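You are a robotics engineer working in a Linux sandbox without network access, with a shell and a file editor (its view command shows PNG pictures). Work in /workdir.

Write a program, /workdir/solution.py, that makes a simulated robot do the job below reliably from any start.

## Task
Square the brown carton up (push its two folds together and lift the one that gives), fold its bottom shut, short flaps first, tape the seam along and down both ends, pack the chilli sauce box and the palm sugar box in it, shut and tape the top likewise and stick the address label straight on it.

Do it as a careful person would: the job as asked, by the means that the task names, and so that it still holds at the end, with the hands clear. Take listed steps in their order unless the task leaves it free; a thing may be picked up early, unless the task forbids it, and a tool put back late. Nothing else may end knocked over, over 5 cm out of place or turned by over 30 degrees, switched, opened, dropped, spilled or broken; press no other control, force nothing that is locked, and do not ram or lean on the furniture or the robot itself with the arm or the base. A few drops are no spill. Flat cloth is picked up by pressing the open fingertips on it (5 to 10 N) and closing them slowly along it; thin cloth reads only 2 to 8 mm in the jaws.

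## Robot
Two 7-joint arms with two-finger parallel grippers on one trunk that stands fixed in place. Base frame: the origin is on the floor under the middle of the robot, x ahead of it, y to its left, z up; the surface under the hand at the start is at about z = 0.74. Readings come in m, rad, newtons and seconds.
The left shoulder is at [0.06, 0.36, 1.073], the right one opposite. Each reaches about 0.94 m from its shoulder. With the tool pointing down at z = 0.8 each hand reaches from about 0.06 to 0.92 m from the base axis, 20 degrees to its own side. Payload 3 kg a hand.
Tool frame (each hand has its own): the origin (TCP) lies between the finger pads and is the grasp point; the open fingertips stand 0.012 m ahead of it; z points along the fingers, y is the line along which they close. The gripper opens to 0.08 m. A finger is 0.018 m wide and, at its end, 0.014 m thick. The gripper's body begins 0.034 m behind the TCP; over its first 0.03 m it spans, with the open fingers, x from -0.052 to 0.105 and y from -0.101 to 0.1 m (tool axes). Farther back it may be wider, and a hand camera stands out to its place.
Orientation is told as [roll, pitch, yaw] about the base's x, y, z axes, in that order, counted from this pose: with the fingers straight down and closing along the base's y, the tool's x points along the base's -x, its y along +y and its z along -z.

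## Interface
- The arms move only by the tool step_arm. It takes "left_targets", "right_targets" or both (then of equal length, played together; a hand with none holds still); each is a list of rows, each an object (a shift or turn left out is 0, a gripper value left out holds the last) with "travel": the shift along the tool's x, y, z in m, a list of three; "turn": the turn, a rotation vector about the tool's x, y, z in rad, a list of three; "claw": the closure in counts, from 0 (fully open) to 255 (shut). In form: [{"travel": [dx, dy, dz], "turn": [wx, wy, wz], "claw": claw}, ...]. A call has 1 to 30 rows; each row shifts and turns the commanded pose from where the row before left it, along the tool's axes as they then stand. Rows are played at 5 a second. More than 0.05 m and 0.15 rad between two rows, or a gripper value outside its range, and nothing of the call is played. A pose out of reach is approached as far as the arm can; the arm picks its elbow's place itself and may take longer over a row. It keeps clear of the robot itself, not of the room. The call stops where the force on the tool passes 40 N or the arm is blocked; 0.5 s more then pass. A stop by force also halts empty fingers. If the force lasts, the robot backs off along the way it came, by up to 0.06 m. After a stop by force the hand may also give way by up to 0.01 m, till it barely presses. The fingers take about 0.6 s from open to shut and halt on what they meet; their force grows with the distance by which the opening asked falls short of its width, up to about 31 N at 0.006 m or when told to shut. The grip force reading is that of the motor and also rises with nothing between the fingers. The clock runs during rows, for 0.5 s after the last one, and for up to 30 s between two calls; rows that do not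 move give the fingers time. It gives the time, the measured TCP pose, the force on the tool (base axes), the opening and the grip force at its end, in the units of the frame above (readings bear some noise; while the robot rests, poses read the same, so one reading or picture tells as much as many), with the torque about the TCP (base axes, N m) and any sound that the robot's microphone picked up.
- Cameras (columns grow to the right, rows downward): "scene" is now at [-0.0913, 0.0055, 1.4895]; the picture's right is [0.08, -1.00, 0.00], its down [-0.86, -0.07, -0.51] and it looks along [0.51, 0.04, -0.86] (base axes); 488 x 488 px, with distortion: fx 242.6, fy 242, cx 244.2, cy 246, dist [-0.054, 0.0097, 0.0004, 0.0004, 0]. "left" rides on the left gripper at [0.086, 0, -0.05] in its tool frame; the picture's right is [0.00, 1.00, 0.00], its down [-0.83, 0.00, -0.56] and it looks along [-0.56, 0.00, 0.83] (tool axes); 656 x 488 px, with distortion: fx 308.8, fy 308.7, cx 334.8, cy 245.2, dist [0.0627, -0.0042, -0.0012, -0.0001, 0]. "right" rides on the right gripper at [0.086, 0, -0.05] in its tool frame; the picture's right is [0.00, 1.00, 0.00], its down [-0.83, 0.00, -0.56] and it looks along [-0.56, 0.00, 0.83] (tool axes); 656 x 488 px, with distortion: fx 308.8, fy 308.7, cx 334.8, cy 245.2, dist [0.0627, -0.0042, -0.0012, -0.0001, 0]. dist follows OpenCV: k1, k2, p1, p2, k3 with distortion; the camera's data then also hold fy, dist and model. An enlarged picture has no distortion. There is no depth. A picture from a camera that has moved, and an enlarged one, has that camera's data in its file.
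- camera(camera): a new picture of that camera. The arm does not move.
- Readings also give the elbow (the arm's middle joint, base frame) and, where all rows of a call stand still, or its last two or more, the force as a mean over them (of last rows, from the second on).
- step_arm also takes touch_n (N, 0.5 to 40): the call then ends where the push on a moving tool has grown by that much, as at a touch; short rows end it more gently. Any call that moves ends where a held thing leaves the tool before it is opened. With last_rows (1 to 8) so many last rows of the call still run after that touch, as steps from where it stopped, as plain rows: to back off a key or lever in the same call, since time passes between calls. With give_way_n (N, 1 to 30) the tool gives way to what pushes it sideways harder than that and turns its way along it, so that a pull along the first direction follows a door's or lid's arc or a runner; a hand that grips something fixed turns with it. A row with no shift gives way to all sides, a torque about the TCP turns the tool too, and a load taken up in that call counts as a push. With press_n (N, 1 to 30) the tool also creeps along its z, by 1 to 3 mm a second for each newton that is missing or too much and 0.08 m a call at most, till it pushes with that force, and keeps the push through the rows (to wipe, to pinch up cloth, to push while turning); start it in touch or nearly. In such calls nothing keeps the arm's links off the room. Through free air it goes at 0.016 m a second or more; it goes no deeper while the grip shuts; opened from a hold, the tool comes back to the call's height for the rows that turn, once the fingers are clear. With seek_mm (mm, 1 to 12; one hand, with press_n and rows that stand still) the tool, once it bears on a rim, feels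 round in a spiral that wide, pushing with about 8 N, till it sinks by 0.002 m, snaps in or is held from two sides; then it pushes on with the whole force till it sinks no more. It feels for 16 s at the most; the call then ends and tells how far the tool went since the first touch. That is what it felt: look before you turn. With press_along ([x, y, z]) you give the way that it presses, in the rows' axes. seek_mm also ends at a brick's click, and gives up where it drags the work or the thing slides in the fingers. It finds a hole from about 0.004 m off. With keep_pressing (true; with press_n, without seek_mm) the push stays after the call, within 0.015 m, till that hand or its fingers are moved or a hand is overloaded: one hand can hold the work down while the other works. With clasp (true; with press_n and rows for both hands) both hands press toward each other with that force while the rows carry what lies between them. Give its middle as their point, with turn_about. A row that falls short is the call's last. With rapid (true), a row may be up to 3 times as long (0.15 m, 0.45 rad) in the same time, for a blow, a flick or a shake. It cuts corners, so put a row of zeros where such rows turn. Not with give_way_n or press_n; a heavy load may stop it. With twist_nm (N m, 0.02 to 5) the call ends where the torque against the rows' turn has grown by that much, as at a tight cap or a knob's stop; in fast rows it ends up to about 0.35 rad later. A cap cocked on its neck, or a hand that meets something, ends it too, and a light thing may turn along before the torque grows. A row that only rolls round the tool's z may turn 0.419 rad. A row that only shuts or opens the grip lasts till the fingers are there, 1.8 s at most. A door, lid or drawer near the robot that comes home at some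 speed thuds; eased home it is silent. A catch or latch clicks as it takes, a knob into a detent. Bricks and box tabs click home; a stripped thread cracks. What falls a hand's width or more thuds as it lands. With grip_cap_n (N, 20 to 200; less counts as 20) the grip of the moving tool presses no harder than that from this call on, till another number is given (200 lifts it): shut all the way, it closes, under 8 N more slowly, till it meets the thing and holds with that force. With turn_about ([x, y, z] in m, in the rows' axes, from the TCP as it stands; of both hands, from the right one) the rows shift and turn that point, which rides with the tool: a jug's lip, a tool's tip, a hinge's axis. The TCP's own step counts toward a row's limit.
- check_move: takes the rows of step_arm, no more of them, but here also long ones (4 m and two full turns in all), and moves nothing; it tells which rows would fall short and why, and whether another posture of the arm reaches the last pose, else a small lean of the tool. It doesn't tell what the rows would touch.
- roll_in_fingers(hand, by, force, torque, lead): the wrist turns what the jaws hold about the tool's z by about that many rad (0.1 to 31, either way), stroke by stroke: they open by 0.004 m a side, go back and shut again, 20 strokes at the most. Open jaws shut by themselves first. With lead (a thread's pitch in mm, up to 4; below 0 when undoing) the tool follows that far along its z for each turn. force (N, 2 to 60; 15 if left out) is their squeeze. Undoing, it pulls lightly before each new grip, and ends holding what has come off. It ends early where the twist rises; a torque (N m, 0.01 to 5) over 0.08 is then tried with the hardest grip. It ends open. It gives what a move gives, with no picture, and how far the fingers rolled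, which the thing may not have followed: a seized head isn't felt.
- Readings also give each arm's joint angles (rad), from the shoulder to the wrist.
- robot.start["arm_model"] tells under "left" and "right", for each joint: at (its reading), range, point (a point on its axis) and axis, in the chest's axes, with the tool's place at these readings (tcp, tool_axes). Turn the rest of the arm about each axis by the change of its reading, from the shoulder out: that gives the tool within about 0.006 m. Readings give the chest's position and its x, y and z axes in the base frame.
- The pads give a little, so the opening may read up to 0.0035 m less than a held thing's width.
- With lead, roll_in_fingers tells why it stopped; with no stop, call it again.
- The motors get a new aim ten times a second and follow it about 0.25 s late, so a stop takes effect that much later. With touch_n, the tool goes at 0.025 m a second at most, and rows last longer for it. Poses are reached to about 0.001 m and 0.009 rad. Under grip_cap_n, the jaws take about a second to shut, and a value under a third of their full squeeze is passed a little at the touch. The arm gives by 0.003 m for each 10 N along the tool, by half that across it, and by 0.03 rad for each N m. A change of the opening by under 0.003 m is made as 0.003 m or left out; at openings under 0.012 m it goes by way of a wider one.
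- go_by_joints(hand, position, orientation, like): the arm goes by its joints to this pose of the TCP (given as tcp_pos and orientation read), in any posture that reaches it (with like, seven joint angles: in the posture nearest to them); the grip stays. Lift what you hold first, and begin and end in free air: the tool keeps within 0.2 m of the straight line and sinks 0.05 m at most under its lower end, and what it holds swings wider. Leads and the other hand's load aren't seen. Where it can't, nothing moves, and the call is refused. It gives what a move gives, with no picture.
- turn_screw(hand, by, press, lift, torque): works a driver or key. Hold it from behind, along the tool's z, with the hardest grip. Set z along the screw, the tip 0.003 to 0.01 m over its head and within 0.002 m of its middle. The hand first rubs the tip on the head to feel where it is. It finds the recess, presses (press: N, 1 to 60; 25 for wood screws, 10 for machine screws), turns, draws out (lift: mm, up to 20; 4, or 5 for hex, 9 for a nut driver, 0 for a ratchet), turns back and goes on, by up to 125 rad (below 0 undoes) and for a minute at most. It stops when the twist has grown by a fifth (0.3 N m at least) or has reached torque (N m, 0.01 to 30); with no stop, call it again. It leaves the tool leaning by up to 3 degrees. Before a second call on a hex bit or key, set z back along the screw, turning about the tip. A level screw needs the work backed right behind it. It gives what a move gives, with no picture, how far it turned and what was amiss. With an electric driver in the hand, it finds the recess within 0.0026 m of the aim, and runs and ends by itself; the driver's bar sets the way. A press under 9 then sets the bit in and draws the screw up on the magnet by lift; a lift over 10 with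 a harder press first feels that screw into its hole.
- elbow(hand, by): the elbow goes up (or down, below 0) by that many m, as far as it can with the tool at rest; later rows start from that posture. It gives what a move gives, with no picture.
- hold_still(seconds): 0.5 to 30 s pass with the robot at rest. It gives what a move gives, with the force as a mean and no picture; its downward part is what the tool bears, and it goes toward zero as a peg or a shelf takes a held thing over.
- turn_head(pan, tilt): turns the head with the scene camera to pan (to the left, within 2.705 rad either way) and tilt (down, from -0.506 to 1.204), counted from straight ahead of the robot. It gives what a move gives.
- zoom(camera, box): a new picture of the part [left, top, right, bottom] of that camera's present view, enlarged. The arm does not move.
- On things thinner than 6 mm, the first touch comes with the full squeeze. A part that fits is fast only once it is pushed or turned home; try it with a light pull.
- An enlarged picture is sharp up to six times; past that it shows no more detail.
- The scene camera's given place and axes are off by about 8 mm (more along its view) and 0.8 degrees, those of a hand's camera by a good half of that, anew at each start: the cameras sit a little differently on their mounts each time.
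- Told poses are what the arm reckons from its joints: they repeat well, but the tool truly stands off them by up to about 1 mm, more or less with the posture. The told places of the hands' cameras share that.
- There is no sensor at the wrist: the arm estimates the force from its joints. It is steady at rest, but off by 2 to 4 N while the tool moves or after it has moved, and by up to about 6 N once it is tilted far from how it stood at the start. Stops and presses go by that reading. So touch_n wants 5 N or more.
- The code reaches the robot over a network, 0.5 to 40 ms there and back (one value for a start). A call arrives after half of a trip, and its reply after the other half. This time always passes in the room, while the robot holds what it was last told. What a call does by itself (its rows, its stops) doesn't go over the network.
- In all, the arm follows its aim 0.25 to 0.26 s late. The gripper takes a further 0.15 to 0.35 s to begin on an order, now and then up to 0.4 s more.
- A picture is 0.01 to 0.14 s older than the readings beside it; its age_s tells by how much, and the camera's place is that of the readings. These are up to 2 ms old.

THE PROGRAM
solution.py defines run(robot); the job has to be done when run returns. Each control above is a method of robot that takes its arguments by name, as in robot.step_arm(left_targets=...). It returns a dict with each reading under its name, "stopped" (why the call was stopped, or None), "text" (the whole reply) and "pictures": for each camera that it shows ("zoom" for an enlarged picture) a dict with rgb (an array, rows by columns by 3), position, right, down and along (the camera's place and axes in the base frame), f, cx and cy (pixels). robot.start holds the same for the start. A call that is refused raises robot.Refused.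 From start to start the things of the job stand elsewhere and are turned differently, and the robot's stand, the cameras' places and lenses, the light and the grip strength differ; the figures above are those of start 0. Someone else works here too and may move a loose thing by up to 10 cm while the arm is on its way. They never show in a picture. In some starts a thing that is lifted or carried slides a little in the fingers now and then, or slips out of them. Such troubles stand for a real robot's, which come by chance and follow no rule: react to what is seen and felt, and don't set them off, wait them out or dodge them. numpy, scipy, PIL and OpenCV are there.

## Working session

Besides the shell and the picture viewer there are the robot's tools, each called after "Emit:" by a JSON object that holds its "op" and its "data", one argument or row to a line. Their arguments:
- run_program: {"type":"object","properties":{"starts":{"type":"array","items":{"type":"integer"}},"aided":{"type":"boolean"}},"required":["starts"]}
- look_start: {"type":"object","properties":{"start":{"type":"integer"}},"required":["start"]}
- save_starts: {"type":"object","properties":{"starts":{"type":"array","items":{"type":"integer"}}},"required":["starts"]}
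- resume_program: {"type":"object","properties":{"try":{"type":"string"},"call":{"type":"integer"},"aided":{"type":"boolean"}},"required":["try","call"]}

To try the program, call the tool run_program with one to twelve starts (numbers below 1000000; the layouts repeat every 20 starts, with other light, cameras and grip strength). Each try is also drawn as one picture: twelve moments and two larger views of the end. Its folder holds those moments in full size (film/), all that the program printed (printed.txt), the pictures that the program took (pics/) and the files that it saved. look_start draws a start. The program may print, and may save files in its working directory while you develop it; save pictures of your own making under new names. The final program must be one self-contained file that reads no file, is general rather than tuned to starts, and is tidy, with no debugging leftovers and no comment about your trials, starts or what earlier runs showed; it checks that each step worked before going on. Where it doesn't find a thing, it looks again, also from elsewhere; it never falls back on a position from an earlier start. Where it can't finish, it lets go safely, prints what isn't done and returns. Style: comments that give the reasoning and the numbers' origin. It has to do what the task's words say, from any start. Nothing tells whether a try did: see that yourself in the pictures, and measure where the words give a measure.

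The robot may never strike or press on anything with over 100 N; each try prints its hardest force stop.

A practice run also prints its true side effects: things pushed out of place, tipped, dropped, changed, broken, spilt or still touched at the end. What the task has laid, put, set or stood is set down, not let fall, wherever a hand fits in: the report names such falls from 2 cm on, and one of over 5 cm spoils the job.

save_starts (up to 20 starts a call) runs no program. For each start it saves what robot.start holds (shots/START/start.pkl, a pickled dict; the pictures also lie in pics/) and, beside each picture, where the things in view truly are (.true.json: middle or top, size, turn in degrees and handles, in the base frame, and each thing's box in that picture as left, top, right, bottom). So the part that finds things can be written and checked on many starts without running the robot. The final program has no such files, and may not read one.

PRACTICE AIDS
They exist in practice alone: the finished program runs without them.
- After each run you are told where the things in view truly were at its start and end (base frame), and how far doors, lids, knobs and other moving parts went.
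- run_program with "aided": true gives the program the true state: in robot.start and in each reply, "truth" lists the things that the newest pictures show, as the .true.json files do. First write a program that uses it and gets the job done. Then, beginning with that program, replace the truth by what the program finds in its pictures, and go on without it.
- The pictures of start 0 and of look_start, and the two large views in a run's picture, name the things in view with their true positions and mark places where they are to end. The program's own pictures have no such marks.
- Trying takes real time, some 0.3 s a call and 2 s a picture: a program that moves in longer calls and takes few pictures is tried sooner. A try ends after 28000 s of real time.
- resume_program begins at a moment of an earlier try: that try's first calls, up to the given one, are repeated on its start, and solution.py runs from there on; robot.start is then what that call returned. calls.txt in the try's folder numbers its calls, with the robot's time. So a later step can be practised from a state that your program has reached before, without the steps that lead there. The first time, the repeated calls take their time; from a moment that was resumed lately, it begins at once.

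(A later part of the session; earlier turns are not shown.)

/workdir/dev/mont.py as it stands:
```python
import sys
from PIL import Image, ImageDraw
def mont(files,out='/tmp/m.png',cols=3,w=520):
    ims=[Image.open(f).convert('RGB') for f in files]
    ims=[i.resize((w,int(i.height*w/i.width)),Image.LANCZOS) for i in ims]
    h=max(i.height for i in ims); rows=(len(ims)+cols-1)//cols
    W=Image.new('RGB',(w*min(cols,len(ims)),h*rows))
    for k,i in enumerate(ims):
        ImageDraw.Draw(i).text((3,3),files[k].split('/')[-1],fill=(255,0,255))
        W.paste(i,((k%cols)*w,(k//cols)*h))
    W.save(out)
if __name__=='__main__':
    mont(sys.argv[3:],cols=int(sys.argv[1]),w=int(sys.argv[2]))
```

Emit:
{"op": "run_program", "data": {
  "starts": [903,906,909,912,914,917,918,919,904,901,910,900]
}}

```text
start 903: the program ran to its end; ended at 1078 s after 579 calls; force stops 0; side effects: none; picture: runs/128_start903/film.png
truly, at the start (base frame, m): brown carton middle [0.605, -0.145, 0.742], turned -90.0 degrees; chilli sauce box middle [0.534, 0.062, 0.775], turned 26.0 degrees; brown carton inside top [0.56, -0.145, 0.828], turned -90.0 degrees; palm sugar box middle [0.547, 0.264, 0.765], turned -136.0 degrees; address label middle [0.725, 0.105, 0.815], turned -90.0 degrees; label feeder middle [0.751, 0.105, 0.777], turned -90.0 degrees; brown carton back bottom flap middle [0.511, -0.315, 0.752], turned to 0.0 degrees (shut 90.0, open 0.0); brown carton front bottom flap middle [0.511, -0.145, 0.742], turned to 0.0 degrees (shut 90.0, open 0.0); brown carton left bottom flap middle [0.515, -0.11, 0.749], turned to 0.0 degrees (shut 90.0, open 0.0); brown carton back wall middle [0.605, -0.315, 0.752], turned to 178.0 degrees (shut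 90.0, open 0.0); brown carton left wall middle [0.605, -0.11, 0.749], turned to 2.0 degrees (shut 90.0, open 0.0); brown carton back top flap middle [0.699, -0.315, 0.752], turned to 0.0 degrees (shut 90.0, open 0.0); brown carton front top flap middle [0.699, -0.145, 0.742], turned to 0.0 degrees (shut 90.0, open 0.0); brown carton left top flap middle [0.695, -0.11, 0.749], turned to 0.0 degrees (shut 90.0, open 0.0); jar lid middle [0.665, 0.57, 0.755], turned -90.0 degrees
truly, at the end (base frame, m): brown carton middle [0.64, -0.079, 0.792], turned -76.0 degrees; address label middle [0.602, -0.094, 0.845], turned -166.0 degrees; red tape gun middle [0.628, -0.572, 0.769], turned 9.0 degrees
truly, parts that move: brown carton back bottom flap turns from 90 (shut) to 0 (open) degrees: 0 at the start, -87.3 to 90 on the way, 90 at the end; brown carton front bottom flap turns from 90 (shut) to 0 (open) degrees: 0 at the start, -2.1 to 90 on the way, 90 at the end; brown carton left bottom flap turns from 90 (shut) to 0 (open) degrees: 0 at the start, 0 to 89.8 on the way, 89.7 at the end; brown carton back wall turns from 90 (shut) to 0 (open) degrees: 178 at the start, 45 to 178 on the way, 90.6 at the end; brown carton left wall turns from 90 (shut) to 0 (open) degrees: 2 at the start, 2 to 135 on the way, 89.4 at the end; brown carton back top flap turns from 90 (shut) to 0 (open) degrees: 0 at the start, -89.5 to 90.1 on the way, 89.7 at the end; brown carton front top flap turns from 90 (shut) to 0 (open) degrees: 0 at the start, -88.5 to 89.7 on the way, 89.7 at the end; brown carton left top flap turns from 90 (shut) to 0 (open) degrees: 0 at the start, 0 to 90 on the way, 89.7 at the end
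The carton is packed, taped and labelled.

start 906: the program ran to its end; ended at 999 s after 531 calls; force stops 0; side effects: none; picture: runs/128_start906/film.png
truly, at the start (base frame, m): brown carton middle [0.711, -0.214, 0.742], turned -113.0 degrees; chilli sauce box middle [0.718, -0.005, 0.775], turned -163.0 degrees; brown carton inside top [0.67, -0.197, 0.828], turned -113.0 degrees; palm sugar box middle [0.581, 0.215, 0.765], turned 112.0 degrees; address label middle [0.756, 0.176, 0.815], turned -122.0 degrees; brown carton back bottom flap middle [0.558, -0.333, 0.752], turned to 0.0 degrees (shut 90.0, open 0.0); brown carton front bottom flap middle [0.625, -0.177, 0.742], turned to 0.0 degrees (shut 90.0, open 0.0); label feeder middle [0.778, 0.162, 0.777], turned -122.0 degrees; brown carton left bottom flap middle [0.642, -0.146, 0.749], turned to 0.0 degrees (shut 90.0, open 0.0); brown carton back wall middle [0.644, -0.37, 0.752], turned to 178.0 degrees (shut 90.0, open 0.0); brown carton left wall middle [0.725, -0.182, 0.749], turned to 2.0 degrees (shut 90.0, open 0.0); brown carton back top flap middle [0.73, -0.407, 0.752], turned to 0.0 degrees (shut 90.0, open 0.0); brown carton front top flap middle [0.797, -0.251, 0.742], turned to 0.0 degrees (shut 90.0, open 0.0); brown carton left top flap middle [0.808, -0.218, 0.749], turned to 0.0 degrees (shut 90.0, open 0.0)
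truly, at the end (base frame, m): brown carton middle [0.686, -0.059, 0.792], turned -72.0 degrees; address label middle [0.647, -0.081, 0.845], turned -161.0 degrees
truly, parts that move: brown carton back bottom flap turns from 90 (shut) to 0 (open) degrees: 0 at the start, -87.5 to 90.3 on the way, 90 at the end; brown carton front bottom flap turns from 90 (shut) to 0 (open) degrees: 0 at the start, -2.4 to 90.3 on the way, 90 at the end; brown carton left bottom flap turns from 90 (shut) to 0 (open) degrees: 0 at the start, 0 to 90.5 on the way, 89.7 at the end; brown carton back wall turns from 90 (shut) to 0 (open) degrees: 178 at the start, 45.8 to 178 on the way, 92 at the end; brown carton left wall turns from 90 (shut) to 0 (open) degrees: 2 at the start, 2 to 134.2 on the way, 88 at the end; brown carton back top flap turns from 90 (shut) to 0 (open) degrees: 0 at the start, -87.4 to 90 on the way, 89.9 at the end; brown carton front top flap turns from 90 (shut) to 0 (open) degrees: 0 at the start, -89 to 90 on the way, 90 at the end; brown carton left top flap turns from 90 (shut) to 0 (open) degrees: 0 at the start, 0 to 89.8 on the way, 89.7 at the end
The carton is packed, taped and labelled.

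start 909: the program ran to its end; ended at 980 s after 537 calls; force stops 0; side effects: none; picture: runs/128_start909/film.png
truly, at the start (base frame, m): brown carton middle [0.555, -0.145, 0.742], turned -90.0 degrees; chilli sauce box middle [0.461, 0.068, 0.775], turned -9.0 degrees; brown carton inside top [0.51, -0.145, 0.828], turned -90.0 degrees; palm sugar box middle [0.463, 0.253, 0.765], turned -133.0 degrees; address label middle [0.675, 0.105, 0.815], turned -90.0 degrees; brown carton back wall middle [0.555, -0.315, 0.752], turned to 178.0 degrees (shut 90.0, open 0.0); brown carton left wall middle [0.555, -0.11, 0.749], turned to 2.0 degrees (shut 90.0, open 0.0); brown carton front bottom flap middle [0.461, -0.145, 0.742], turned to 0.0 degrees (shut 90.0, open 0.0); brown carton back bottom flap middle [0.461, -0.315, 0.752], turned to 0.0 degrees (shut 90.0, open 0.0); brown carton left bottom flap middle [0.465, -0.11, 0.749], turned to 0.0 degrees (shut 90.0, open 0.0); brown carton front top flap middle [0.649, -0.145, 0.742], turned to 0.0 degrees (shut 90.0, open 0.0); brown carton left top flap middle [0.645, -0.11, 0.749], turned to 0.0 degrees (shut 90.0, open 0.0); brown carton back top flap middle [0.649, -0.315, 0.752], turned to 0.0 degrees (shut 90.0, open 0.0); label feeder middle [0.701, 0.105, 0.777], turned -90.0 degrees; leaflet middle [0.914, -0.23, 0.873], turned -90.0 degrees; jar lid middle [0.615, 0.57, 0.755], turned -90.0 degrees
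truly, at the end (base frame, m): brown carton middle [0.589, -0.077, 0.792], turned -78.0 degrees; address label middle [0.55, -0.094, 0.845], turned -168.0 degrees; red tape gun middle [0.581, -0.57, 0.769], turned 10.0 degrees; brown carton left wall middle [0.478, 0.021, 0.792], turned to 88.4 degrees (shut 90.0, open 0.0); brown carton left top flap middle [0.489, -0.021, 0.839], turned to 89.7 degrees (shut 90.0, open 0.0)
truly, parts that move: brown carton back wall turns from 90 (shut) to 0 (open) degrees: 178 at the start, 45 to 178 on the way, 91.6 at the end; brown carton left wall turns from 90 (shut) to 0 (open) degrees: 2 at the start, 2 to 135 on the way, 88.4 at the end; brown carton front bottom flap turns from 90 (shut) to 0 (open) degrees: 0 at the start, -1.9 to 90.3 on the way, 90 at the end; brown carton back bottom flap turns from 90 (shut) to 0 (open) degrees: 0 at the start, -87.1 to 90.3 on the way, 90 at the end; brown carton left bottom flap turns from 90 (shut) to 0 (open) degrees: 0 at the start, 0 to 90.2 on the way, 89.7 at the end; brown carton front top flap turns from 90 (shut) to 0 (open) degrees: 0 at the start, -89.3 to 90.1 on the way, 90 at the end; brown carton left top flap turns from 90 (shut) to 0 (open) degrees: 0 at the start, 0 to 89.9 on the way, 89.7 at the end; brown carton back top flap turns from 90 (shut) to 0 (open) degrees: 0 at the start, -88.4 to 90.2 on the way, 89.8 at the end
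The carton is packed, taped and labelled.

start 912: the program ran to its end; ended at 1048 s after 576 calls; force stops 0; side effects: none; picture: runs/128_start912/film.png
truly, at the start (base frame, m): brown carton middle [0.454, -0.207, 0.742], turned -97.0 degrees; chilli sauce box middle [0.461, -0.003, 0.775], turned 173.0 degrees; brown carton inside top [0.409, -0.202, 0.828], turned -97.0 degrees; palm sugar box middle [0.5, 0.156, 0.765], turned -67.0 degrees; address label middle [0.642, 0.071, 0.815], turned -115.0 degrees; brown carton back top flap middle [0.528, -0.387, 0.752], turned to 0.0 degrees (shut 90.0, open 0.0); label feeder middle [0.665, 0.06, 0.777], turned -115.0 degrees; brown carton front top flap middle [0.547, -0.218, 0.742], turned to 0.0 degrees (shut 90.0, open 0.0); brown carton left top flap middle [0.547, -0.183, 0.749], turned to 0.0 degrees (shut 90.0, open 0.0); brown carton back wall middle [0.434, -0.376, 0.752], turned to 178.0 degrees (shut 90.0, open 0.0); brown carton left wall middle [0.458, -0.172, 0.749], turned to 2.0 degrees (shut 90.0, open 0.0); brown carton back bottom flap middle [0.341, -0.365, 0.752], turned to 0.0 degrees (shut 90.0, open 0.0); leaflet middle [0.862, -0.32, 0.873], turned -85.0 degrees; brown carton front bottom flap middle [0.361, -0.197, 0.742], turned to 0.0 degrees (shut 90.0, open 0.0); brown carton left bottom flap middle [0.368, -0.162, 0.749], turned to 0.0 degrees (shut 90.0, open 0.0); red tape gun middle [0.569, -0.565, 0.769], turned 7.0 degrees
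truly, at the end (base frame, m): brown carton middle [0.539, -0.062, 0.792], turned -72.0 degrees; address label middle [0.501, -0.076, 0.845], turned -161.0 degrees; red tape gun middle [0.574, -0.566, 0.769], turned 6.0 degrees; jar lid middle [0.565, 0.52, 0.755], turned -90.0 degrees; brown carton left top flap middle [0.433, -0.016, 0.839], turned to 89.7 degrees (shut 90.0, open 0.0); brown carton left wall middle [0.418, 0.025, 0.792], turned to 88.7 degrees (shut 90.0, open 0.0)
truly, parts that move: brown carton back top flap turns from 90 (shut) to 0 (open) degrees: 0 at the start, -88.9 to 90.1 on the way, 89.8 at the end; brown carton front top flap turns from 90 (shut) to 0 (open) degrees: 0 at the start, -88 to 90 on the way, 89.9 at the end; brown carton left top flap turns from 90 (shut) to 0 (open) degrees: 0 at the start, 0 to 89.8 on the way, 89.7 at the end; brown carton back wall turns from 90 (shut) to 0 (open) degrees: 178 at the start, 45 to 178 on the way, 91.3 at the end; brown carton left wall turns from 90 (shut) to 0 (open) degrees: 2 at the start, 2 to 135 on the way, 88.7 at the end; brown carton back bottom flap turns from 90 (shut) to 0 (open) degrees: 0 at the start, -88.4 to 90 on the way, 90 at the end; brown carton front bottom flap turns from 90 (shut) to 0 (open) degrees: 0 at the start, -1.6 to 90 on the way, 90 at the end; brown carton left bottom flap turns from 90 (shut) to 0 (open) degrees: 0 at the start, 0 to 90.8 on the way, 89.7 at the end
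The carton is packed, taped and labelled.

start 914: the program ran to its end; ended at 1232 s after 664 calls; force stops 0; side effects: none; picture: runs/128_start914/film.png
truly, at the start (base frame, m): brown carton middle [0.586, -0.181, 0.742], turned -105.0 degrees; chilli sauce box middle [0.514, 0.034, 0.775], turned 23.0 degrees; brown carton inside top [0.543, -0.17, 0.828], turned -105.0 degrees; palm sugar box middle [0.476, 0.191, 0.765], turned -138.0 degrees; address label middle [0.704, 0.042, 0.815], turned -104.0 degrees; label feeder middle [0.73, 0.036, 0.777], turned -104.0 degrees; brown carton back bottom flap middle [0.45, -0.321, 0.752], turned to 0.0 degrees (shut 90.0, open 0.0); brown carton back wall middle [0.541, -0.345, 0.752], turned to 178.0 degrees (shut 90.0, open 0.0); brown carton front bottom flap middle [0.495, -0.157, 0.742], turned to 0.0 degrees (shut 90.0, open 0.0); brown carton back top flap middle [0.631, -0.37, 0.752], turned to 0.0 degrees (shut 90.0, open 0.0); brown carton left bottom flap middle [0.508, -0.124, 0.749], turned to 0.0 degrees (shut 90.0, open 0.0); brown carton left wall middle [0.595, -0.148, 0.749], turned to 2.0 degrees (shut 90.0, open 0.0); brown carton front top flap middle [0.676, -0.206, 0.742], turned to 0.0 degrees (shut 90.0, open 0.0); brown carton left top flap middle [0.682, -0.171, 0.749], turned to 0.0 degrees (shut 90.0, open 0.0)
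truly, at the end (base frame, m): brown carton middle [0.59, -0.11, 0.792], turned -78.0 degrees; address label middle [0.552, -0.121, 0.845], turned -168.0 degrees; red tape gun middle [0.599, -0.651, 0.769], turned -17.0 degrees; brown carton right top flap middle [0.522, -0.207, 0.839], turned to 89.7 degrees (shut 90.0, open 0.0); brown carton right wall middle [0.532, -0.249, 0.792], turned to 89.1 degrees (shut 90.0, open 0.0)
truly, parts that move: brown carton back bottom flap turns from 90 (shut) to 0 (open) degrees: 0 at the start, -86.6 to 90.1 on the way, 90 at the end; brown carton back wall turns from 90 (shut) to 0 (open) degrees: 178 at the start, 45 to 178 on the way, 90.9 at the end; brown carton front bottom flap turns from 90 (shut) to 0 (open) degrees: 0 at the start, -2.1 to 90 on the way, 90 at the end; brown carton back top flap turns from 90 (shut) to 0 (open) degrees: 0 at the start, -86.6 to 90.1 on the way, 89.5 at the end; brown carton left bottom flap turns from 90 (shut) to 0 (open) degrees: 0 at the start, 0 to 89.8 on the way, 89.7 at the end; brown carton left wall turns from 90 (shut) to 0 (open) degrees: 2 at the start, 2 to 135 on the way, 89.1 at the end; brown carton front top flap turns from 90 (shut) to 0 (open) degrees: 0 at the start, -89.2 to 90 on the way, 89.8 at the end; brown carton left top flap turns from 90 (shut) to 0 (open) degrees: 0 at the start, 0 to 90 on the way, 89.7 at the end
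The carton is packed, taped and labelled.

start 917: the program ran to its end; ended at 986 s after 521 calls; force stops 0; side effects: none; picture: runs/128_start917/film.png
truly, at the start (base frame, m): brown carton middle [0.567, -0.235, 0.742], turned -76.0 degrees; chilli sauce box middle [0.446, 0.065, 0.775], turned 100.0 degrees; brown carton inside top [0.524, -0.245, 0.828], turned -76.0 degrees; palm sugar box middle [0.64, 0.182, 0.765], turned 26.0 degrees; address label middle [0.64, 0.007, 0.815], turned -73.0 degrees; brown carton back wall middle [0.607, -0.4, 0.752], turned to 178.0 degrees (shut 90.0, open 0.0); brown carton back top flap middle [0.699, -0.378, 0.752], turned to 0.0 degrees (shut 90.0, open 0.0); brown carton back bottom flap middle [0.516, -0.422, 0.752], turned to 0.0 degrees (shut 90.0, open 0.0); brown carton left wall middle [0.559, -0.201, 0.749], turned to 2.0 degrees (shut 90.0, open 0.0); brown carton front top flap middle [0.658, -0.213, 0.742], turned to 0.0 degrees (shut 90.0, open 0.0); brown carton front bottom flap middle [0.476, -0.257, 0.742], turned to 0.0 degrees (shut 90.0, open 0.0); brown carton left top flap middle [0.646, -0.179, 0.749], turned to 0.0 degrees (shut 90.0, open 0.0); label feeder middle [0.665, 0.015, 0.777], turned -73.0 degrees; brown carton left bottom flap middle [0.472, -0.222, 0.749], turned to 0.0 degrees (shut 90.0, open 0.0); leaflet middle [0.89, -0.316, 0.873], turned -86.0 degrees; red tape gun middle [0.574, -0.645, 0.769], turned -8.0 degrees
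truly, at the end (base frame, m): brown carton middle [0.585, -0.203, 0.792], turned -72.0 degrees; address label middle [0.546, -0.217, 0.845], turned -162.0 degrees; brown carton right top flap middle [0.525, -0.306, 0.839], turned to 89.7 degrees (shut 90.0, open 0.0); brown carton right wall middle [0.539, -0.347, 0.792], turned to 88.4 degrees (shut 90.0, open 0.0); brown carton back top flap middle [0.462, -0.246, 0.843], turned to 89.9 degrees (shut 90.0, open 0.0); red tape gun middle [0.583, -0.647, 0.769], turned -9.0 degrees; jar lid middle [0.615, 0.47, 0.755], turned -90.0 degrees; brown carton front top flap middle [0.544, -0.216, 0.843], turned to 89.9 degrees (shut 90.0, open 0.0); brown carton back wall middle [0.421, -0.259, 0.792], turned to 91.6 degrees (shut 90.0, open 0.0)
truly, parts that move: brown carton back wall turns from 90 (shut) to 0 (open) degrees: 178 at the start, 45 to 178 on the way, 91.6 at the end; brown carton back top flap turns from 90 (shut) to 0 (open) degrees: 0 at the start, -88.8 to 90 on the way, 89.9 at the end; brown carton back bottom flap turns from 90 (shut) to 0 (open) degrees: 0 at the start, -87.6 to 90.3 on the way, 90 at the end; brown carton left wall turns from 90 (shut) to 0 (open) degrees: 2 at the start, 2 to 135 on the way, 88.4 at the end; brown carton front top flap turns from 90 (shut) to 0 (open) degrees: 0 at the start, -88 to 90 on the way, 89.9 at the end; brown carton front bottom flap turns from 90 (shut) to 0 (open) degrees: 0 at the start, -2.1 to 90.2 on the way, 90 at the end; brown carton left top flap turns from 90 (shut) to 0 (open) degrees: 0 at the start, 0 to 89.7 on the way, 89.7 at the end; brown carton left bottom flap turns from 90 (shut) to 0 (open) degrees: 0 at the start, 0 to 90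 on the way, 89.7 at the end
The carton is packed, taped and labelled.

start 918: the program ran to its end; ended at 1060 s after 579 calls; force stops 0; side effects: none; picture: runs/128_start918/film.png
truly, at the start (base frame, m): brown carton middle [0.559, -0.166, 0.742], turned -118.0 degrees; chilli sauce box middle [0.46, 0.091, 0.775], turned -13.0 degrees; brown carton inside top [0.52, -0.145, 0.828], turned -118.0 degrees; palm sugar box middle [0.57, 0.27, 0.765], turned -123.0 degrees; address label middle [0.625, 0.056, 0.815], turned -83.0 degrees; brown carton back wall middle [0.478, -0.315, 0.752], turned to 178.0 degrees (shut 90.0, open 0.0); label feeder middle [0.651, 0.059, 0.777], turned -83.0 degrees; brown carton back bottom flap middle [0.396, -0.271, 0.752], turned to 0.0 degrees (shut 90.0, open 0.0); brown carton back top flap middle [0.561, -0.36, 0.752], turned to 0.0 degrees (shut 90.0, open 0.0); brown carton left wall middle [0.576, -0.135, 0.749], turned to 2.0 degrees (shut 90.0, open 0.0); brown carton front bottom flap middle [0.476, -0.121, 0.742], turned to 0.0 degrees (shut 90.0, open 0.0); brown carton front top flap middle [0.641, -0.211, 0.742], turned to 0.0 degrees (shut 90.0, open 0.0); brown carton left bottom flap middle [0.497, -0.092, 0.749], turned to 0.0 degrees (shut 90.0, open 0.0); brown carton left top flap middle [0.655, -0.178, 0.749], turned to 0.0 degrees (shut 90.0, open 0.0); red tape gun middle [0.621, -0.539, 0.769], turned 3.0 degrees; leaflet middle [0.867, -0.207, 0.873], turned -80.0 degrees
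truly, at the end (base frame, m): brown carton middle [0.54, -0.146, 0.792], turned -75.0 degrees; address label middle [0.503, -0.164, 0.845], turned -165.0 degrees; brown carton right top flap middle [0.476, -0.245, 0.839], turned to 89.7 degrees (shut 90.0, open 0.0); brown carton right wall middle [0.487, -0.287, 0.792], turned to 89.3 degrees (shut 90.0, open 0.0); red tape gun middle [0.624, -0.541, 0.769], turned 2.0 degrees
truly, parts that move: brown carton back wall turns from 90 (shut) to 0 (open) degrees: 178 at the start, 45 to 178 on the way, 90.7 at the end; brown carton back bottom flap turns from 90 (shut) to 0 (open) degrees: 0 at the start, -89.7 to 90 on the way, 90 at the end; brown carton back top flap turns from 90 (shut) to 0 (open) degrees: 0 at the start, -89 to 90.1 on the way, 89.9 at the end; brown carton left wall turns from 90 (shut) to 0 (open) degrees: 2 at the start, 2 to 135 on the way, 89.3 at the end; brown carton front bottom flap turns from 90 (shut) to 0 (open) degrees: 0 at the start, -1.8 to 90 on the way, 90 at the end; brown carton front top flap turns from 90 (shut) to 0 (open) degrees: 0 at the start, -89.4 to 90.1 on the way, 90 at the end; brown carton left bottom flap turns from 90 (shut) to 0 (open) degrees: 0 at the start, 0 to 90.3 on the way, 89.7 at the end; brown carton left top flap turns from 90 (shut) to 0 (open) degrees: 0 at the start, 0 to 90.7 on the way, 89.7 at the end
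The carton is packed, taped and labelled.

start 919: the program ran to its end; ended at 1231 s after 672 calls; force stops 0; side effects: none; picture: runs/128_start919/film.png
truly, at the start (base frame, m): brown carton middle [0.515, -0.264, 0.742], turned -78.0 degrees; chilli sauce box middle [0.398, -0.048, 0.775], turned -36.0 degrees; brown carton inside top [0.471, -0.273, 0.828], turned -78.0 degrees; palm sugar box middle [0.468, 0.145, 0.765], turned -18.0 degrees; address label middle [0.556, 0.016, 0.815], turned -86.0 degrees; brown carton back wall middle [0.549, -0.43, 0.752], turned to 178.0 degrees (shut 90.0, open 0.0); brown carton back bottom flap middle [0.457, -0.449, 0.752], turned to 0.0 degrees (shut 90.0, open 0.0); brown carton back top flap middle [0.641, -0.411, 0.752], turned to 0.0 degrees (shut 90.0, open 0.0); red tape gun middle [0.522, -0.624, 0.769], turned 13.0 degrees; brown carton front bottom flap middle [0.423, -0.283, 0.742], turned to 0.0 degrees (shut 90.0, open 0.0); brown carton left wall middle [0.508, -0.229, 0.749], turned to 2.0 degrees (shut 90.0, open 0.0); label feeder middle [0.582, 0.018, 0.777], turned -86.0 degrees; brown carton front top flap middle [0.607, -0.245, 0.742], turned to 0.0 degrees (shut 90.0, open 0.0); brown carton left bottom flap middle [0.42, -0.248, 0.749], turned to 0.0 degrees (shut 90.0, open 0.0); brown carton left top flap middle [0.596, -0.211, 0.749], turned to 0.0 degrees (shut 90.0, open 0.0); leaflet middle [0.83, -0.256, 0.873], turned -77.0 degrees
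truly, at the end (base frame, m): brown carton middle [0.534, -0.208, 0.792], turned -71.0 degrees; address label middle [0.494, -0.225, 0.845], turned -160.0 degrees; brown carton right top flap middle [0.477, -0.313, 0.839], turned to 89.7 degrees (shut 90.0, open 0.0); brown carton right wall middle [0.492, -0.353, 0.792], turned to 88.7 degrees (shut 90.0, open 0.0); red tape gun middle [0.528, -0.622, 0.769], turned 12.0 degrees; brown carton back top flap middle [0.411, -0.254, 0.844], turned to 89.3 degrees (shut 90.0, open 0.0); jar lid middle [0.565, 0.47, 0.755], turned -90.0 degrees; brown carton front top flap middle [0.493, -0.222, 0.843], turned to 89.7 degrees (shut 90.0, open 0.0); brown carton back wall middle [0.371, -0.268, 0.792], turned to 91.3 degrees (shut 90.0, open 0.0)
truly, parts that move: brown carton back wall turns from 90 (shut) to 0 (open) degrees: 178 at the start, 45 to 178 on the way, 91.3 at the end; brown carton back bottom flap turns from 90 (shut) to 0 (open) degrees: 0 at the start, -87.2 to 90.3 on the way, 90 at the end; brown carton back top flap turns from 90 (shut) to 0 (open) degrees: 0 at the start, -88.2 to 90 on the way, 89.3 at the end; brown carton front bottom flap turns from 90 (shut) to 0 (open) degrees: 0 at the start, -2.2 to 90.2 on the way, 90 at the end; brown carton left wall turns from 90 (shut) to 0 (open) degrees: 2 at the start, 2 to 135 on the way, 88.7 at the end; brown carton front top flap turns from 90 (shut) to 0 (open) degrees: 0 at the start, -88.6 to 90 on the way, 89.7 at the end; brown carton left bottom flap turns from 90 (shut) to 0 (open) degrees: 0 at the start, 0 to 90 on the way, 89.7 at the end; brown carton left top flap turns from 90 (shut) to 0 (open) degrees: 0 at the start, 0 to 90.1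 on the way, 89.7 at the end
The carton is packed, taped and labelled.

start 904: the program ran to its end; ended at 1148 s after 637 calls; force stops 1, the hardest at 40 N; side effects: none; picture: runs/128_start904/film.png
truly, at the start (base frame, m): brown carton middle [0.605, -0.145, 0.742], turned -90.0 degrees; chilli sauce box middle [0.504, 0.037, 0.775], turned -7.0 degrees; brown carton inside top [0.56, -0.145, 0.828], turned -90.0 degrees; palm sugar box middle [0.49, 0.192, 0.765], turned -154.0 degrees; address label middle [0.725, 0.105, 0.815], turned -90.0 degrees; brown carton back bottom flap middle [0.511, -0.315, 0.752], turned to 0.0 degrees (shut 90.0, open 0.0); brown carton back wall middle [0.605, -0.315, 0.752], turned to 178.0 degrees (shut 90.0, open 0.0); brown carton back top flap middle [0.699, -0.315, 0.752], turned to 0.0 degrees (shut 90.0, open 0.0); brown carton front bottom flap middle [0.511, -0.145, 0.742], turned to 0.0 degrees (shut 90.0, open 0.0); brown carton left bottom flap middle [0.515, -0.11, 0.749], turned to 0.0 degrees (shut 90.0, open 0.0); brown carton left wall middle [0.605, -0.11, 0.749], turned to 2.0 degrees (shut 90.0, open 0.0); brown carton front top flap middle [0.699, -0.145, 0.742], turned to 0.0 degrees (shut 90.0, open 0.0); red tape gun middle [0.624, -0.571, 0.769], turned 10.0 degrees; brown carton left top flap middle [0.695, -0.11, 0.749], turned to 0.0 degrees (shut 90.0, open 0.0); label feeder middle [0.751, 0.105, 0.777], turned -90.0 degrees
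truly, at the end (base frame, m): brown carton middle [0.636, -0.08, 0.792], turned -79.0 degrees; address label middle [0.597, -0.091, 0.845], turned -169.0 degrees; red tape gun middle [0.625, -0.573, 0.769], turned 9.0 degrees
truly, parts that move: brown carton back bottom flap turns from 90 (shut) to 0 (open) degrees: 0 at the start, -86.5 to 90.3 on the way, 90 at the end; brown carton back wall turns from 90 (shut) to 0 (open) degrees: 178 at the start, 45 to 178 on the way, 91.9 at the end; brown carton back top flap turns from 90 (shut) to 0 (open) degrees: 0 at the start, -88 to 90.3 on the way, 89.5 at the end; brown carton front bottom flap turns from 90 (shut) to 0 (open) degrees: 0 at the start, -3 to 90.2 on the way, 90 at the end; brown carton left bottom flap turns from 90 (shut) to 0 (open) degrees: 0 at the start, 0 to 90 on the way, 89.7 at the end; brown carton left wall turns from 90 (shut) to 0 (open) degrees: 2 at the start, 2 to 135 on the way, 88.1 at the end; brown carton front top flap turns from 90 (shut) to 0 (open) degrees: 0 at the start, -89.3 to 90.2 on the way, 89.8 at the end; brown carton left top flap turns from 90 (shut) to 0 (open) degrees: 0 at the start, 0 to 90.7 on the way, 89.7 at the end
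The carton is packed, taped and labelled.

start 901: the program ran to its end; ended at 938 s after 508 calls; force stops 0; side effects: none; picture: runs/128_start901/film.png
truly, at the start (base frame, m): brown carton middle [0.568, -0.043, 0.742], turned -82.0 degrees; chilli sauce box middle [0.486, 0.154, 0.775], turned 1.0 degrees; brown carton inside top [0.524, -0.049, 0.828], turned -82.0 degrees; palm sugar box middle [0.529, 0.325, 0.765], turned 56.0 degrees; address label middle [0.673, 0.227, 0.815], turned -98.0 degrees; brown carton back top flap middle [0.685, -0.198, 0.752], turned to 0.0 degrees (shut 90.0, open 0.0); brown carton back wall middle [0.592, -0.211, 0.752], turned to 178.0 degrees (shut 90.0, open 0.0); label feeder middle [0.699, 0.223, 0.777], turned -98.0 degrees; brown carton back bottom flap middle [0.499, -0.224, 0.752], turned to 0.0 degrees (shut 90.0, open 0.0); brown carton front top flap middle [0.661, -0.029, 0.742], turned to 0.0 degrees (shut 90.0, open 0.0); leaflet middle [0.899, -0.094, 0.873], turned -103.0 degrees; brown carton left top flap middle [0.653, 0.005, 0.749], turned to 0.0 degrees (shut 90.0, open 0.0); brown carton left wall middle [0.564, -0.008, 0.749], turned to 2.0 degrees (shut 90.0, open 0.0); brown carton front bottom flap middle [0.476, -0.056, 0.742], turned to 0.0 degrees (shut 90.0, open 0.0); brown carton left bottom flap middle [0.474, -0.02, 0.749], turned to 0.0 degrees (shut 90.0, open 0.0); jar lid middle [0.615, 0.67, 0.755], turned -90.0 degrees
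truly, at the end (base frame, m): brown carton middle [0.59, -0.058, 0.792], turned -77.0 degrees; address label middle [0.553, -0.076, 0.845], turned -166.0 degrees; brown carton left top flap middle [0.488, -0.004, 0.839], turned to 89.7 degrees (shut 90.0, open 0.0); brown carton left wall middle [0.477, 0.038, 0.792], turned to 88.5 degrees (shut 90.0, open 0.0); label feeder middle [0.7, 0.223, 0.777], turned -98.0 degrees
truly, parts that move: brown carton back top flap turns from 90 (shut) to 0 (open) degrees: 0 at the start, -90 to 90 on the way, 89.8 at the end; brown carton back wall turns from 90 (shut) to 0 (open) degrees: 178 at the start, 45 to 178 on the way, 91.5 at the end; brown carton back bottom flap turns from 90 (shut) to 0 (open) degrees: 0 at the start, -88.9 to 90.2 on the way, 90 at the end; brown carton front top flap turns from 90 (shut) to 0 (open) degrees: 0 at the start, -90.1 to 90 on the way, 89.9 at the end; brown carton left top flap turns from 90 (shut) to 0 (open) degrees: 0 at the start, 0 to 89.7 on the way, 89.7 at the end; brown carton left wall turns from 90 (shut) to 0 (open) degrees: 2 at the start, 2 to 135 on the way, 88.5 at the end; brown carton front bottom flap turns from 90 (shut) to 0 (open) degrees: 0 at the start, -1.8 to 90.1 on the way, 90 at the end; brown carton left bottom flap turns from 90 (shut) to 0 (open) degrees: 0 at the start, 0 to 89.9 on the way, 89.7 at the end
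The carton is packed, taped and labelled.

start 910: the program ran to its end; ended at 982 s after 541 calls; force stops 0; side effects: none; picture: runs/128_start910/film.png
truly, at the start (base frame, m): brown carton middle [0.605, -0.245, 0.742], turned -90.0 degrees; chilli sauce box middle [0.55, -0.04, 0.775], turned 2.0 degrees; brown carton inside top [0.56, -0.245, 0.828], turned -90.0 degrees; palm sugar box middle [0.616, 0.131, 0.765], turned -1.0 degrees; address label middle [0.725, 0.005, 0.815], turned -90.0 degrees; brown carton back bottom flap middle [0.511, -0.415, 0.752], turned to 0.0 degrees (shut 90.0, open 0.0); brown carton back wall middle [0.605, -0.415, 0.752], turned to 178.0 degrees (shut 90.0, open 0.0); brown carton front bottom flap middle [0.511, -0.245, 0.742], turned to 0.0 degrees (shut 90.0, open 0.0); brown carton left bottom flap middle [0.515, -0.21, 0.749], turned to 0.0 degrees (shut 90.0, open 0.0); brown carton left wall middle [0.605, -0.21, 0.749], turned to 2.0 degrees (shut 90.0, open 0.0); brown carton back top flap middle [0.699, -0.415, 0.752], turned to 0.0 degrees (shut 90.0, open 0.0); brown carton front top flap middle [0.699, -0.245, 0.742], turned to 0.0 degrees (shut 90.0, open 0.0); brown carton left top flap middle [0.695, -0.21, 0.749], turned to 0.0 degrees (shut 90.0, open 0.0); label feeder middle [0.751, 0.005, 0.777], turned -90.0 degrees; red tape gun middle [0.624, -0.671, 0.769], turned 10.0 degrees
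truly, at the end (base frame, m): brown carton middle [0.637, -0.179, 0.792], turned -77.0 degrees; address label middle [0.6, -0.197, 0.845], turned -166.0 degrees; brown carton right top flap middle [0.57, -0.277, 0.839], turned to 89.7 degrees (shut 90.0, open 0.0); brown carton right wall middle [0.581, -0.319, 0.792], turned to 88.7 degrees (shut 90.0, open 0.0); brown carton back top flap middle [0.511, -0.212, 0.843], turned to 89.8 degrees (shut 90.0, open 0.0); red tape gun middle [0.63, -0.671, 0.769], turned 9.0 degrees
truly, parts that move: brown carton back bottom flap turns from 90 (shut) to 0 (open) degrees: 0 at the start, -87.7 to 90 on the way, 90 at the end; brown carton back wall turns from 90 (shut) to 0 (open) degrees: 178 at the start, 45 to 178 on the way, 91.3 at the end; brown carton front bottom flap turns from 90 (shut) to 0 (open) degrees: 0 at the start, -1.8 to 90 on the way, 90 at the end; brown carton left bottom flap turns from 90 (shut) to 0 (open) degrees: 0 at the start, 0 to 90.7 on the way, 89.7 at the end; brown carton left wall turns from 90 (shut) to 0 (open) degrees: 2 at the start, 2 to 135 on the way, 88.7 at the end; brown carton back top flap turns from 90 (shut) to 0 (open) degrees: 0 at the start, -87.1 to 90.1 on the way, 89.8 at the end; brown carton front top flap turns from 90 (shut) to 0 (open) degrees: 0 at the start, -88.6 to 90 on the way, 90 at the end; brown carton left top flap turns from 90 (shut) to 0 (open) degrees: 0 at the start, 0 to 90.1 on the way, 89.7 at the end
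The carton is packed, taped and labelled.

start 900: the program ran to its end; ended at 952 s after 510 calls; force stops 0; side effects: none; picture: runs/128_start900/film.png
truly, at the start (base frame, m): brown carton middle [0.43, -0.038, 0.742], turned -68.0 degrees; chilli sauce box middle [0.462, 0.19, 0.775], turned 8.0 degrees; brown carton inside top [0.388, -0.054, 0.828], turned -68.0 degrees; palm sugar box middle [0.472, 0.337, 0.765], turned -175.0 degrees; address label middle [0.647, 0.199, 0.815], turned -116.0 degrees; leaflet middle [0.78, -0.174, 0.873], turned -93.0 degrees; brown carton back top flap middle [0.58, -0.16, 0.752], turned to 0.0 degrees (shut 90.0, open 0.0); brown carton back wall middle [0.493, -0.195, 0.752], turned to 178.0 degrees (shut 90.0, open 0.0); label feeder middle [0.67, 0.187, 0.777], turned -116.0 degrees; brown carton front top flap middle [0.517, -0.002, 0.742], turned to 0.0 degrees (shut 90.0, open 0.0); brown carton back bottom flap middle [0.407, -0.23, 0.752], turned to 0.0 degrees (shut 90.0, open 0.0); brown carton left top flap middle [0.5, 0.029, 0.749], turned to 0.0 degrees (shut 90.0, open 0.0); red tape gun middle [0.589, -0.509, 0.769], turned 16.0 degrees; brown carton left wall middle [0.417, -0.005, 0.749], turned to 2.0 degrees (shut 90.0, open 0.0)
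truly, at the end (base frame, m): brown carton middle [0.555, -0.057, 0.792], turned -76.0 degrees; address label middle [0.517, -0.071, 0.845], turned -165.0 degrees; red tape gun middle [0.594, -0.509, 0.769], turned 14.0 degrees; brown carton left top flap middle [0.451, -0.002, 0.839], turned to 89.7 degrees (shut 90.0, open 0.0); brown carton left wall middle [0.44, 0.04, 0.792], turned to 89.5 degrees (shut 90.0, open 0.0); label feeder middle [0.67, 0.187, 0.777], turned -116.0 degrees
truly, parts that move: brown carton back top flap turns from 90 (shut) to 0 (open) degrees: 0 at the start, -88.4 to 90.3 on the way, 90 at the end; brown carton back wall turns from 90 (shut) to 0 (open) degrees: 178 at the start, 45 to 178 on the way, 90.5 at the end; brown carton front top flap turns from 90 (shut) to 0 (open) degrees: 0 at the start, -89 to 90.3 on the way, 90 at the end; brown carton back bottom flap turns from 90 (shut) to 0 (open) degrees: 0 at the start, -85.7 to 90.3 on the way, 90 at the end; brown carton left top flap turns from 90 (shut) to 0 (open) degrees: 0 at the start, 0 to 90 on the way, 89.7 at the end; brown carton left wall turns from 90 (shut) to 0 (open) degrees: 2 at the start, 2 to 135 on the way, 89.5 at the end; brown carton left bottom flap turns from 90 (shut) to 0 (open) degrees: 0 at the start, 0 to 90 on the way, 89.7 at the end; brown carton front bottom flap turns from 90 (shut) to 0 (open) degrees: 0 at the start, -2 to 90.3 on the way, 90 at the end
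The carton is packed, taped and labelled.
```

```bash
cd /workdir; head -5 runs/128_start904/calls.txt | cut -c1-250; for s in 903 906 909 912 914 917 918 919 904 901 910 900; do echo "== $s"; grep -n -i -E "left the tool|passed its limit|thud|blocked|refus" runs/128_start$s/calls.txt | cut -c1-220 | head -8; done; python3 -c "
from PIL import Image
print(Image.open('runs/128_start904/film.png').size)"; ls runs/128_start904 runs/128_start904/film; ls runs/128_start904/pics | grep png | tail -12
```

```text
1 2.1 s step_arm
2 3.3 s go_by_joints
3 5.4 s step_arm
4 6.7 s go_by_joints
5 7.8 s turn_head
== 903
== 906
== 909
== 912
== 914
== 917
== 918
== 919
== 904
== 901
== 910
== 900
(1280, 1000)
runs/128_start904:
calls.txt
film
film.png
pics
printed.txt
solution.py

runs/128_start904/film:
00_0s.png
01_26s.png
02_65s.png
03_126s.png
04_205s.png
05_320s.png
06_469s.png
07_521s.png
08_646s.png
09_842s.png
10_966s.png
11_1148s.png
616_right.png
632_right.png
639_zoom.png
640_zoom.png
642_right.png
647_zoom.png
648_zoom.png
659_zoom.png
660_zoom.png
662_left.png
691_zoom.png
692_zoom.png
```

View /workdir/runs/128_start904/film.png

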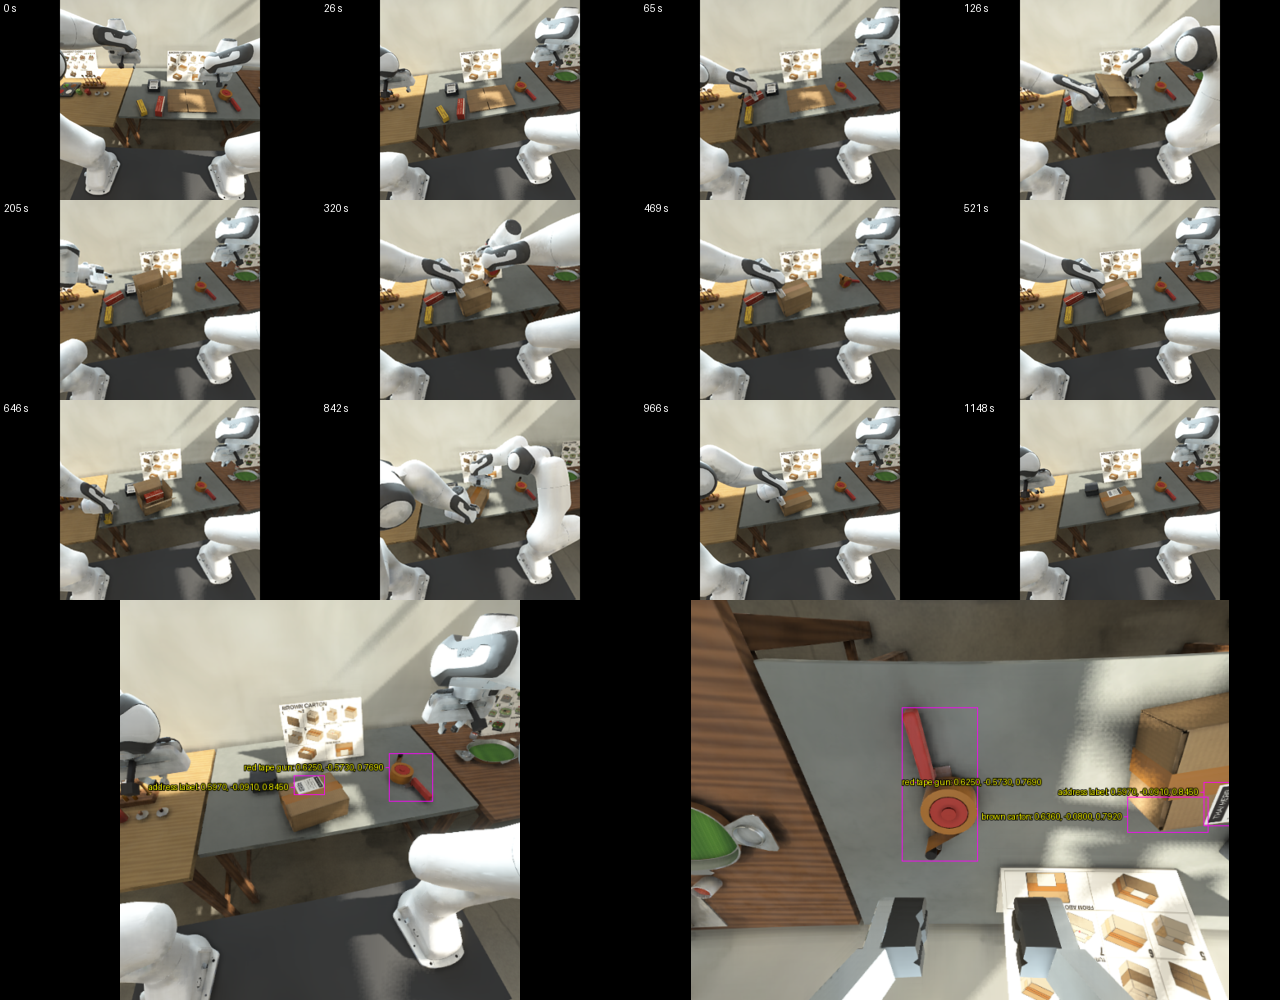

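```bash
cd /workdir; F=""; for s in 903 906 909 912 914 917 918 919 904 901 910 900; do f=$(ls runs/128_start$s/pics/*zoom.png | tail -2 | head -1); cp $f /tmp/e$s.png; F="$F /tmp/e$s.png"; done; rm -f /tmp/m.png; python3 dev/mont.py 4 400 $F; cp /tmp/m.png /tmp/ends.png
F=""; for s in 903 906 909 912 914 917 918 919 904 901 910 900; do f=$(ls runs/128_start$s/pics/*left.png | tail -2 | head -1); cp $f /tmp/p$s.png; F="$F /tmp/p$s.png"; done; rm -f /tmp/m.png; python3 dev/mont.py 4 380 $F; cp /tmp/m.png /tmp/packs.png
```

```text
(no output)
```

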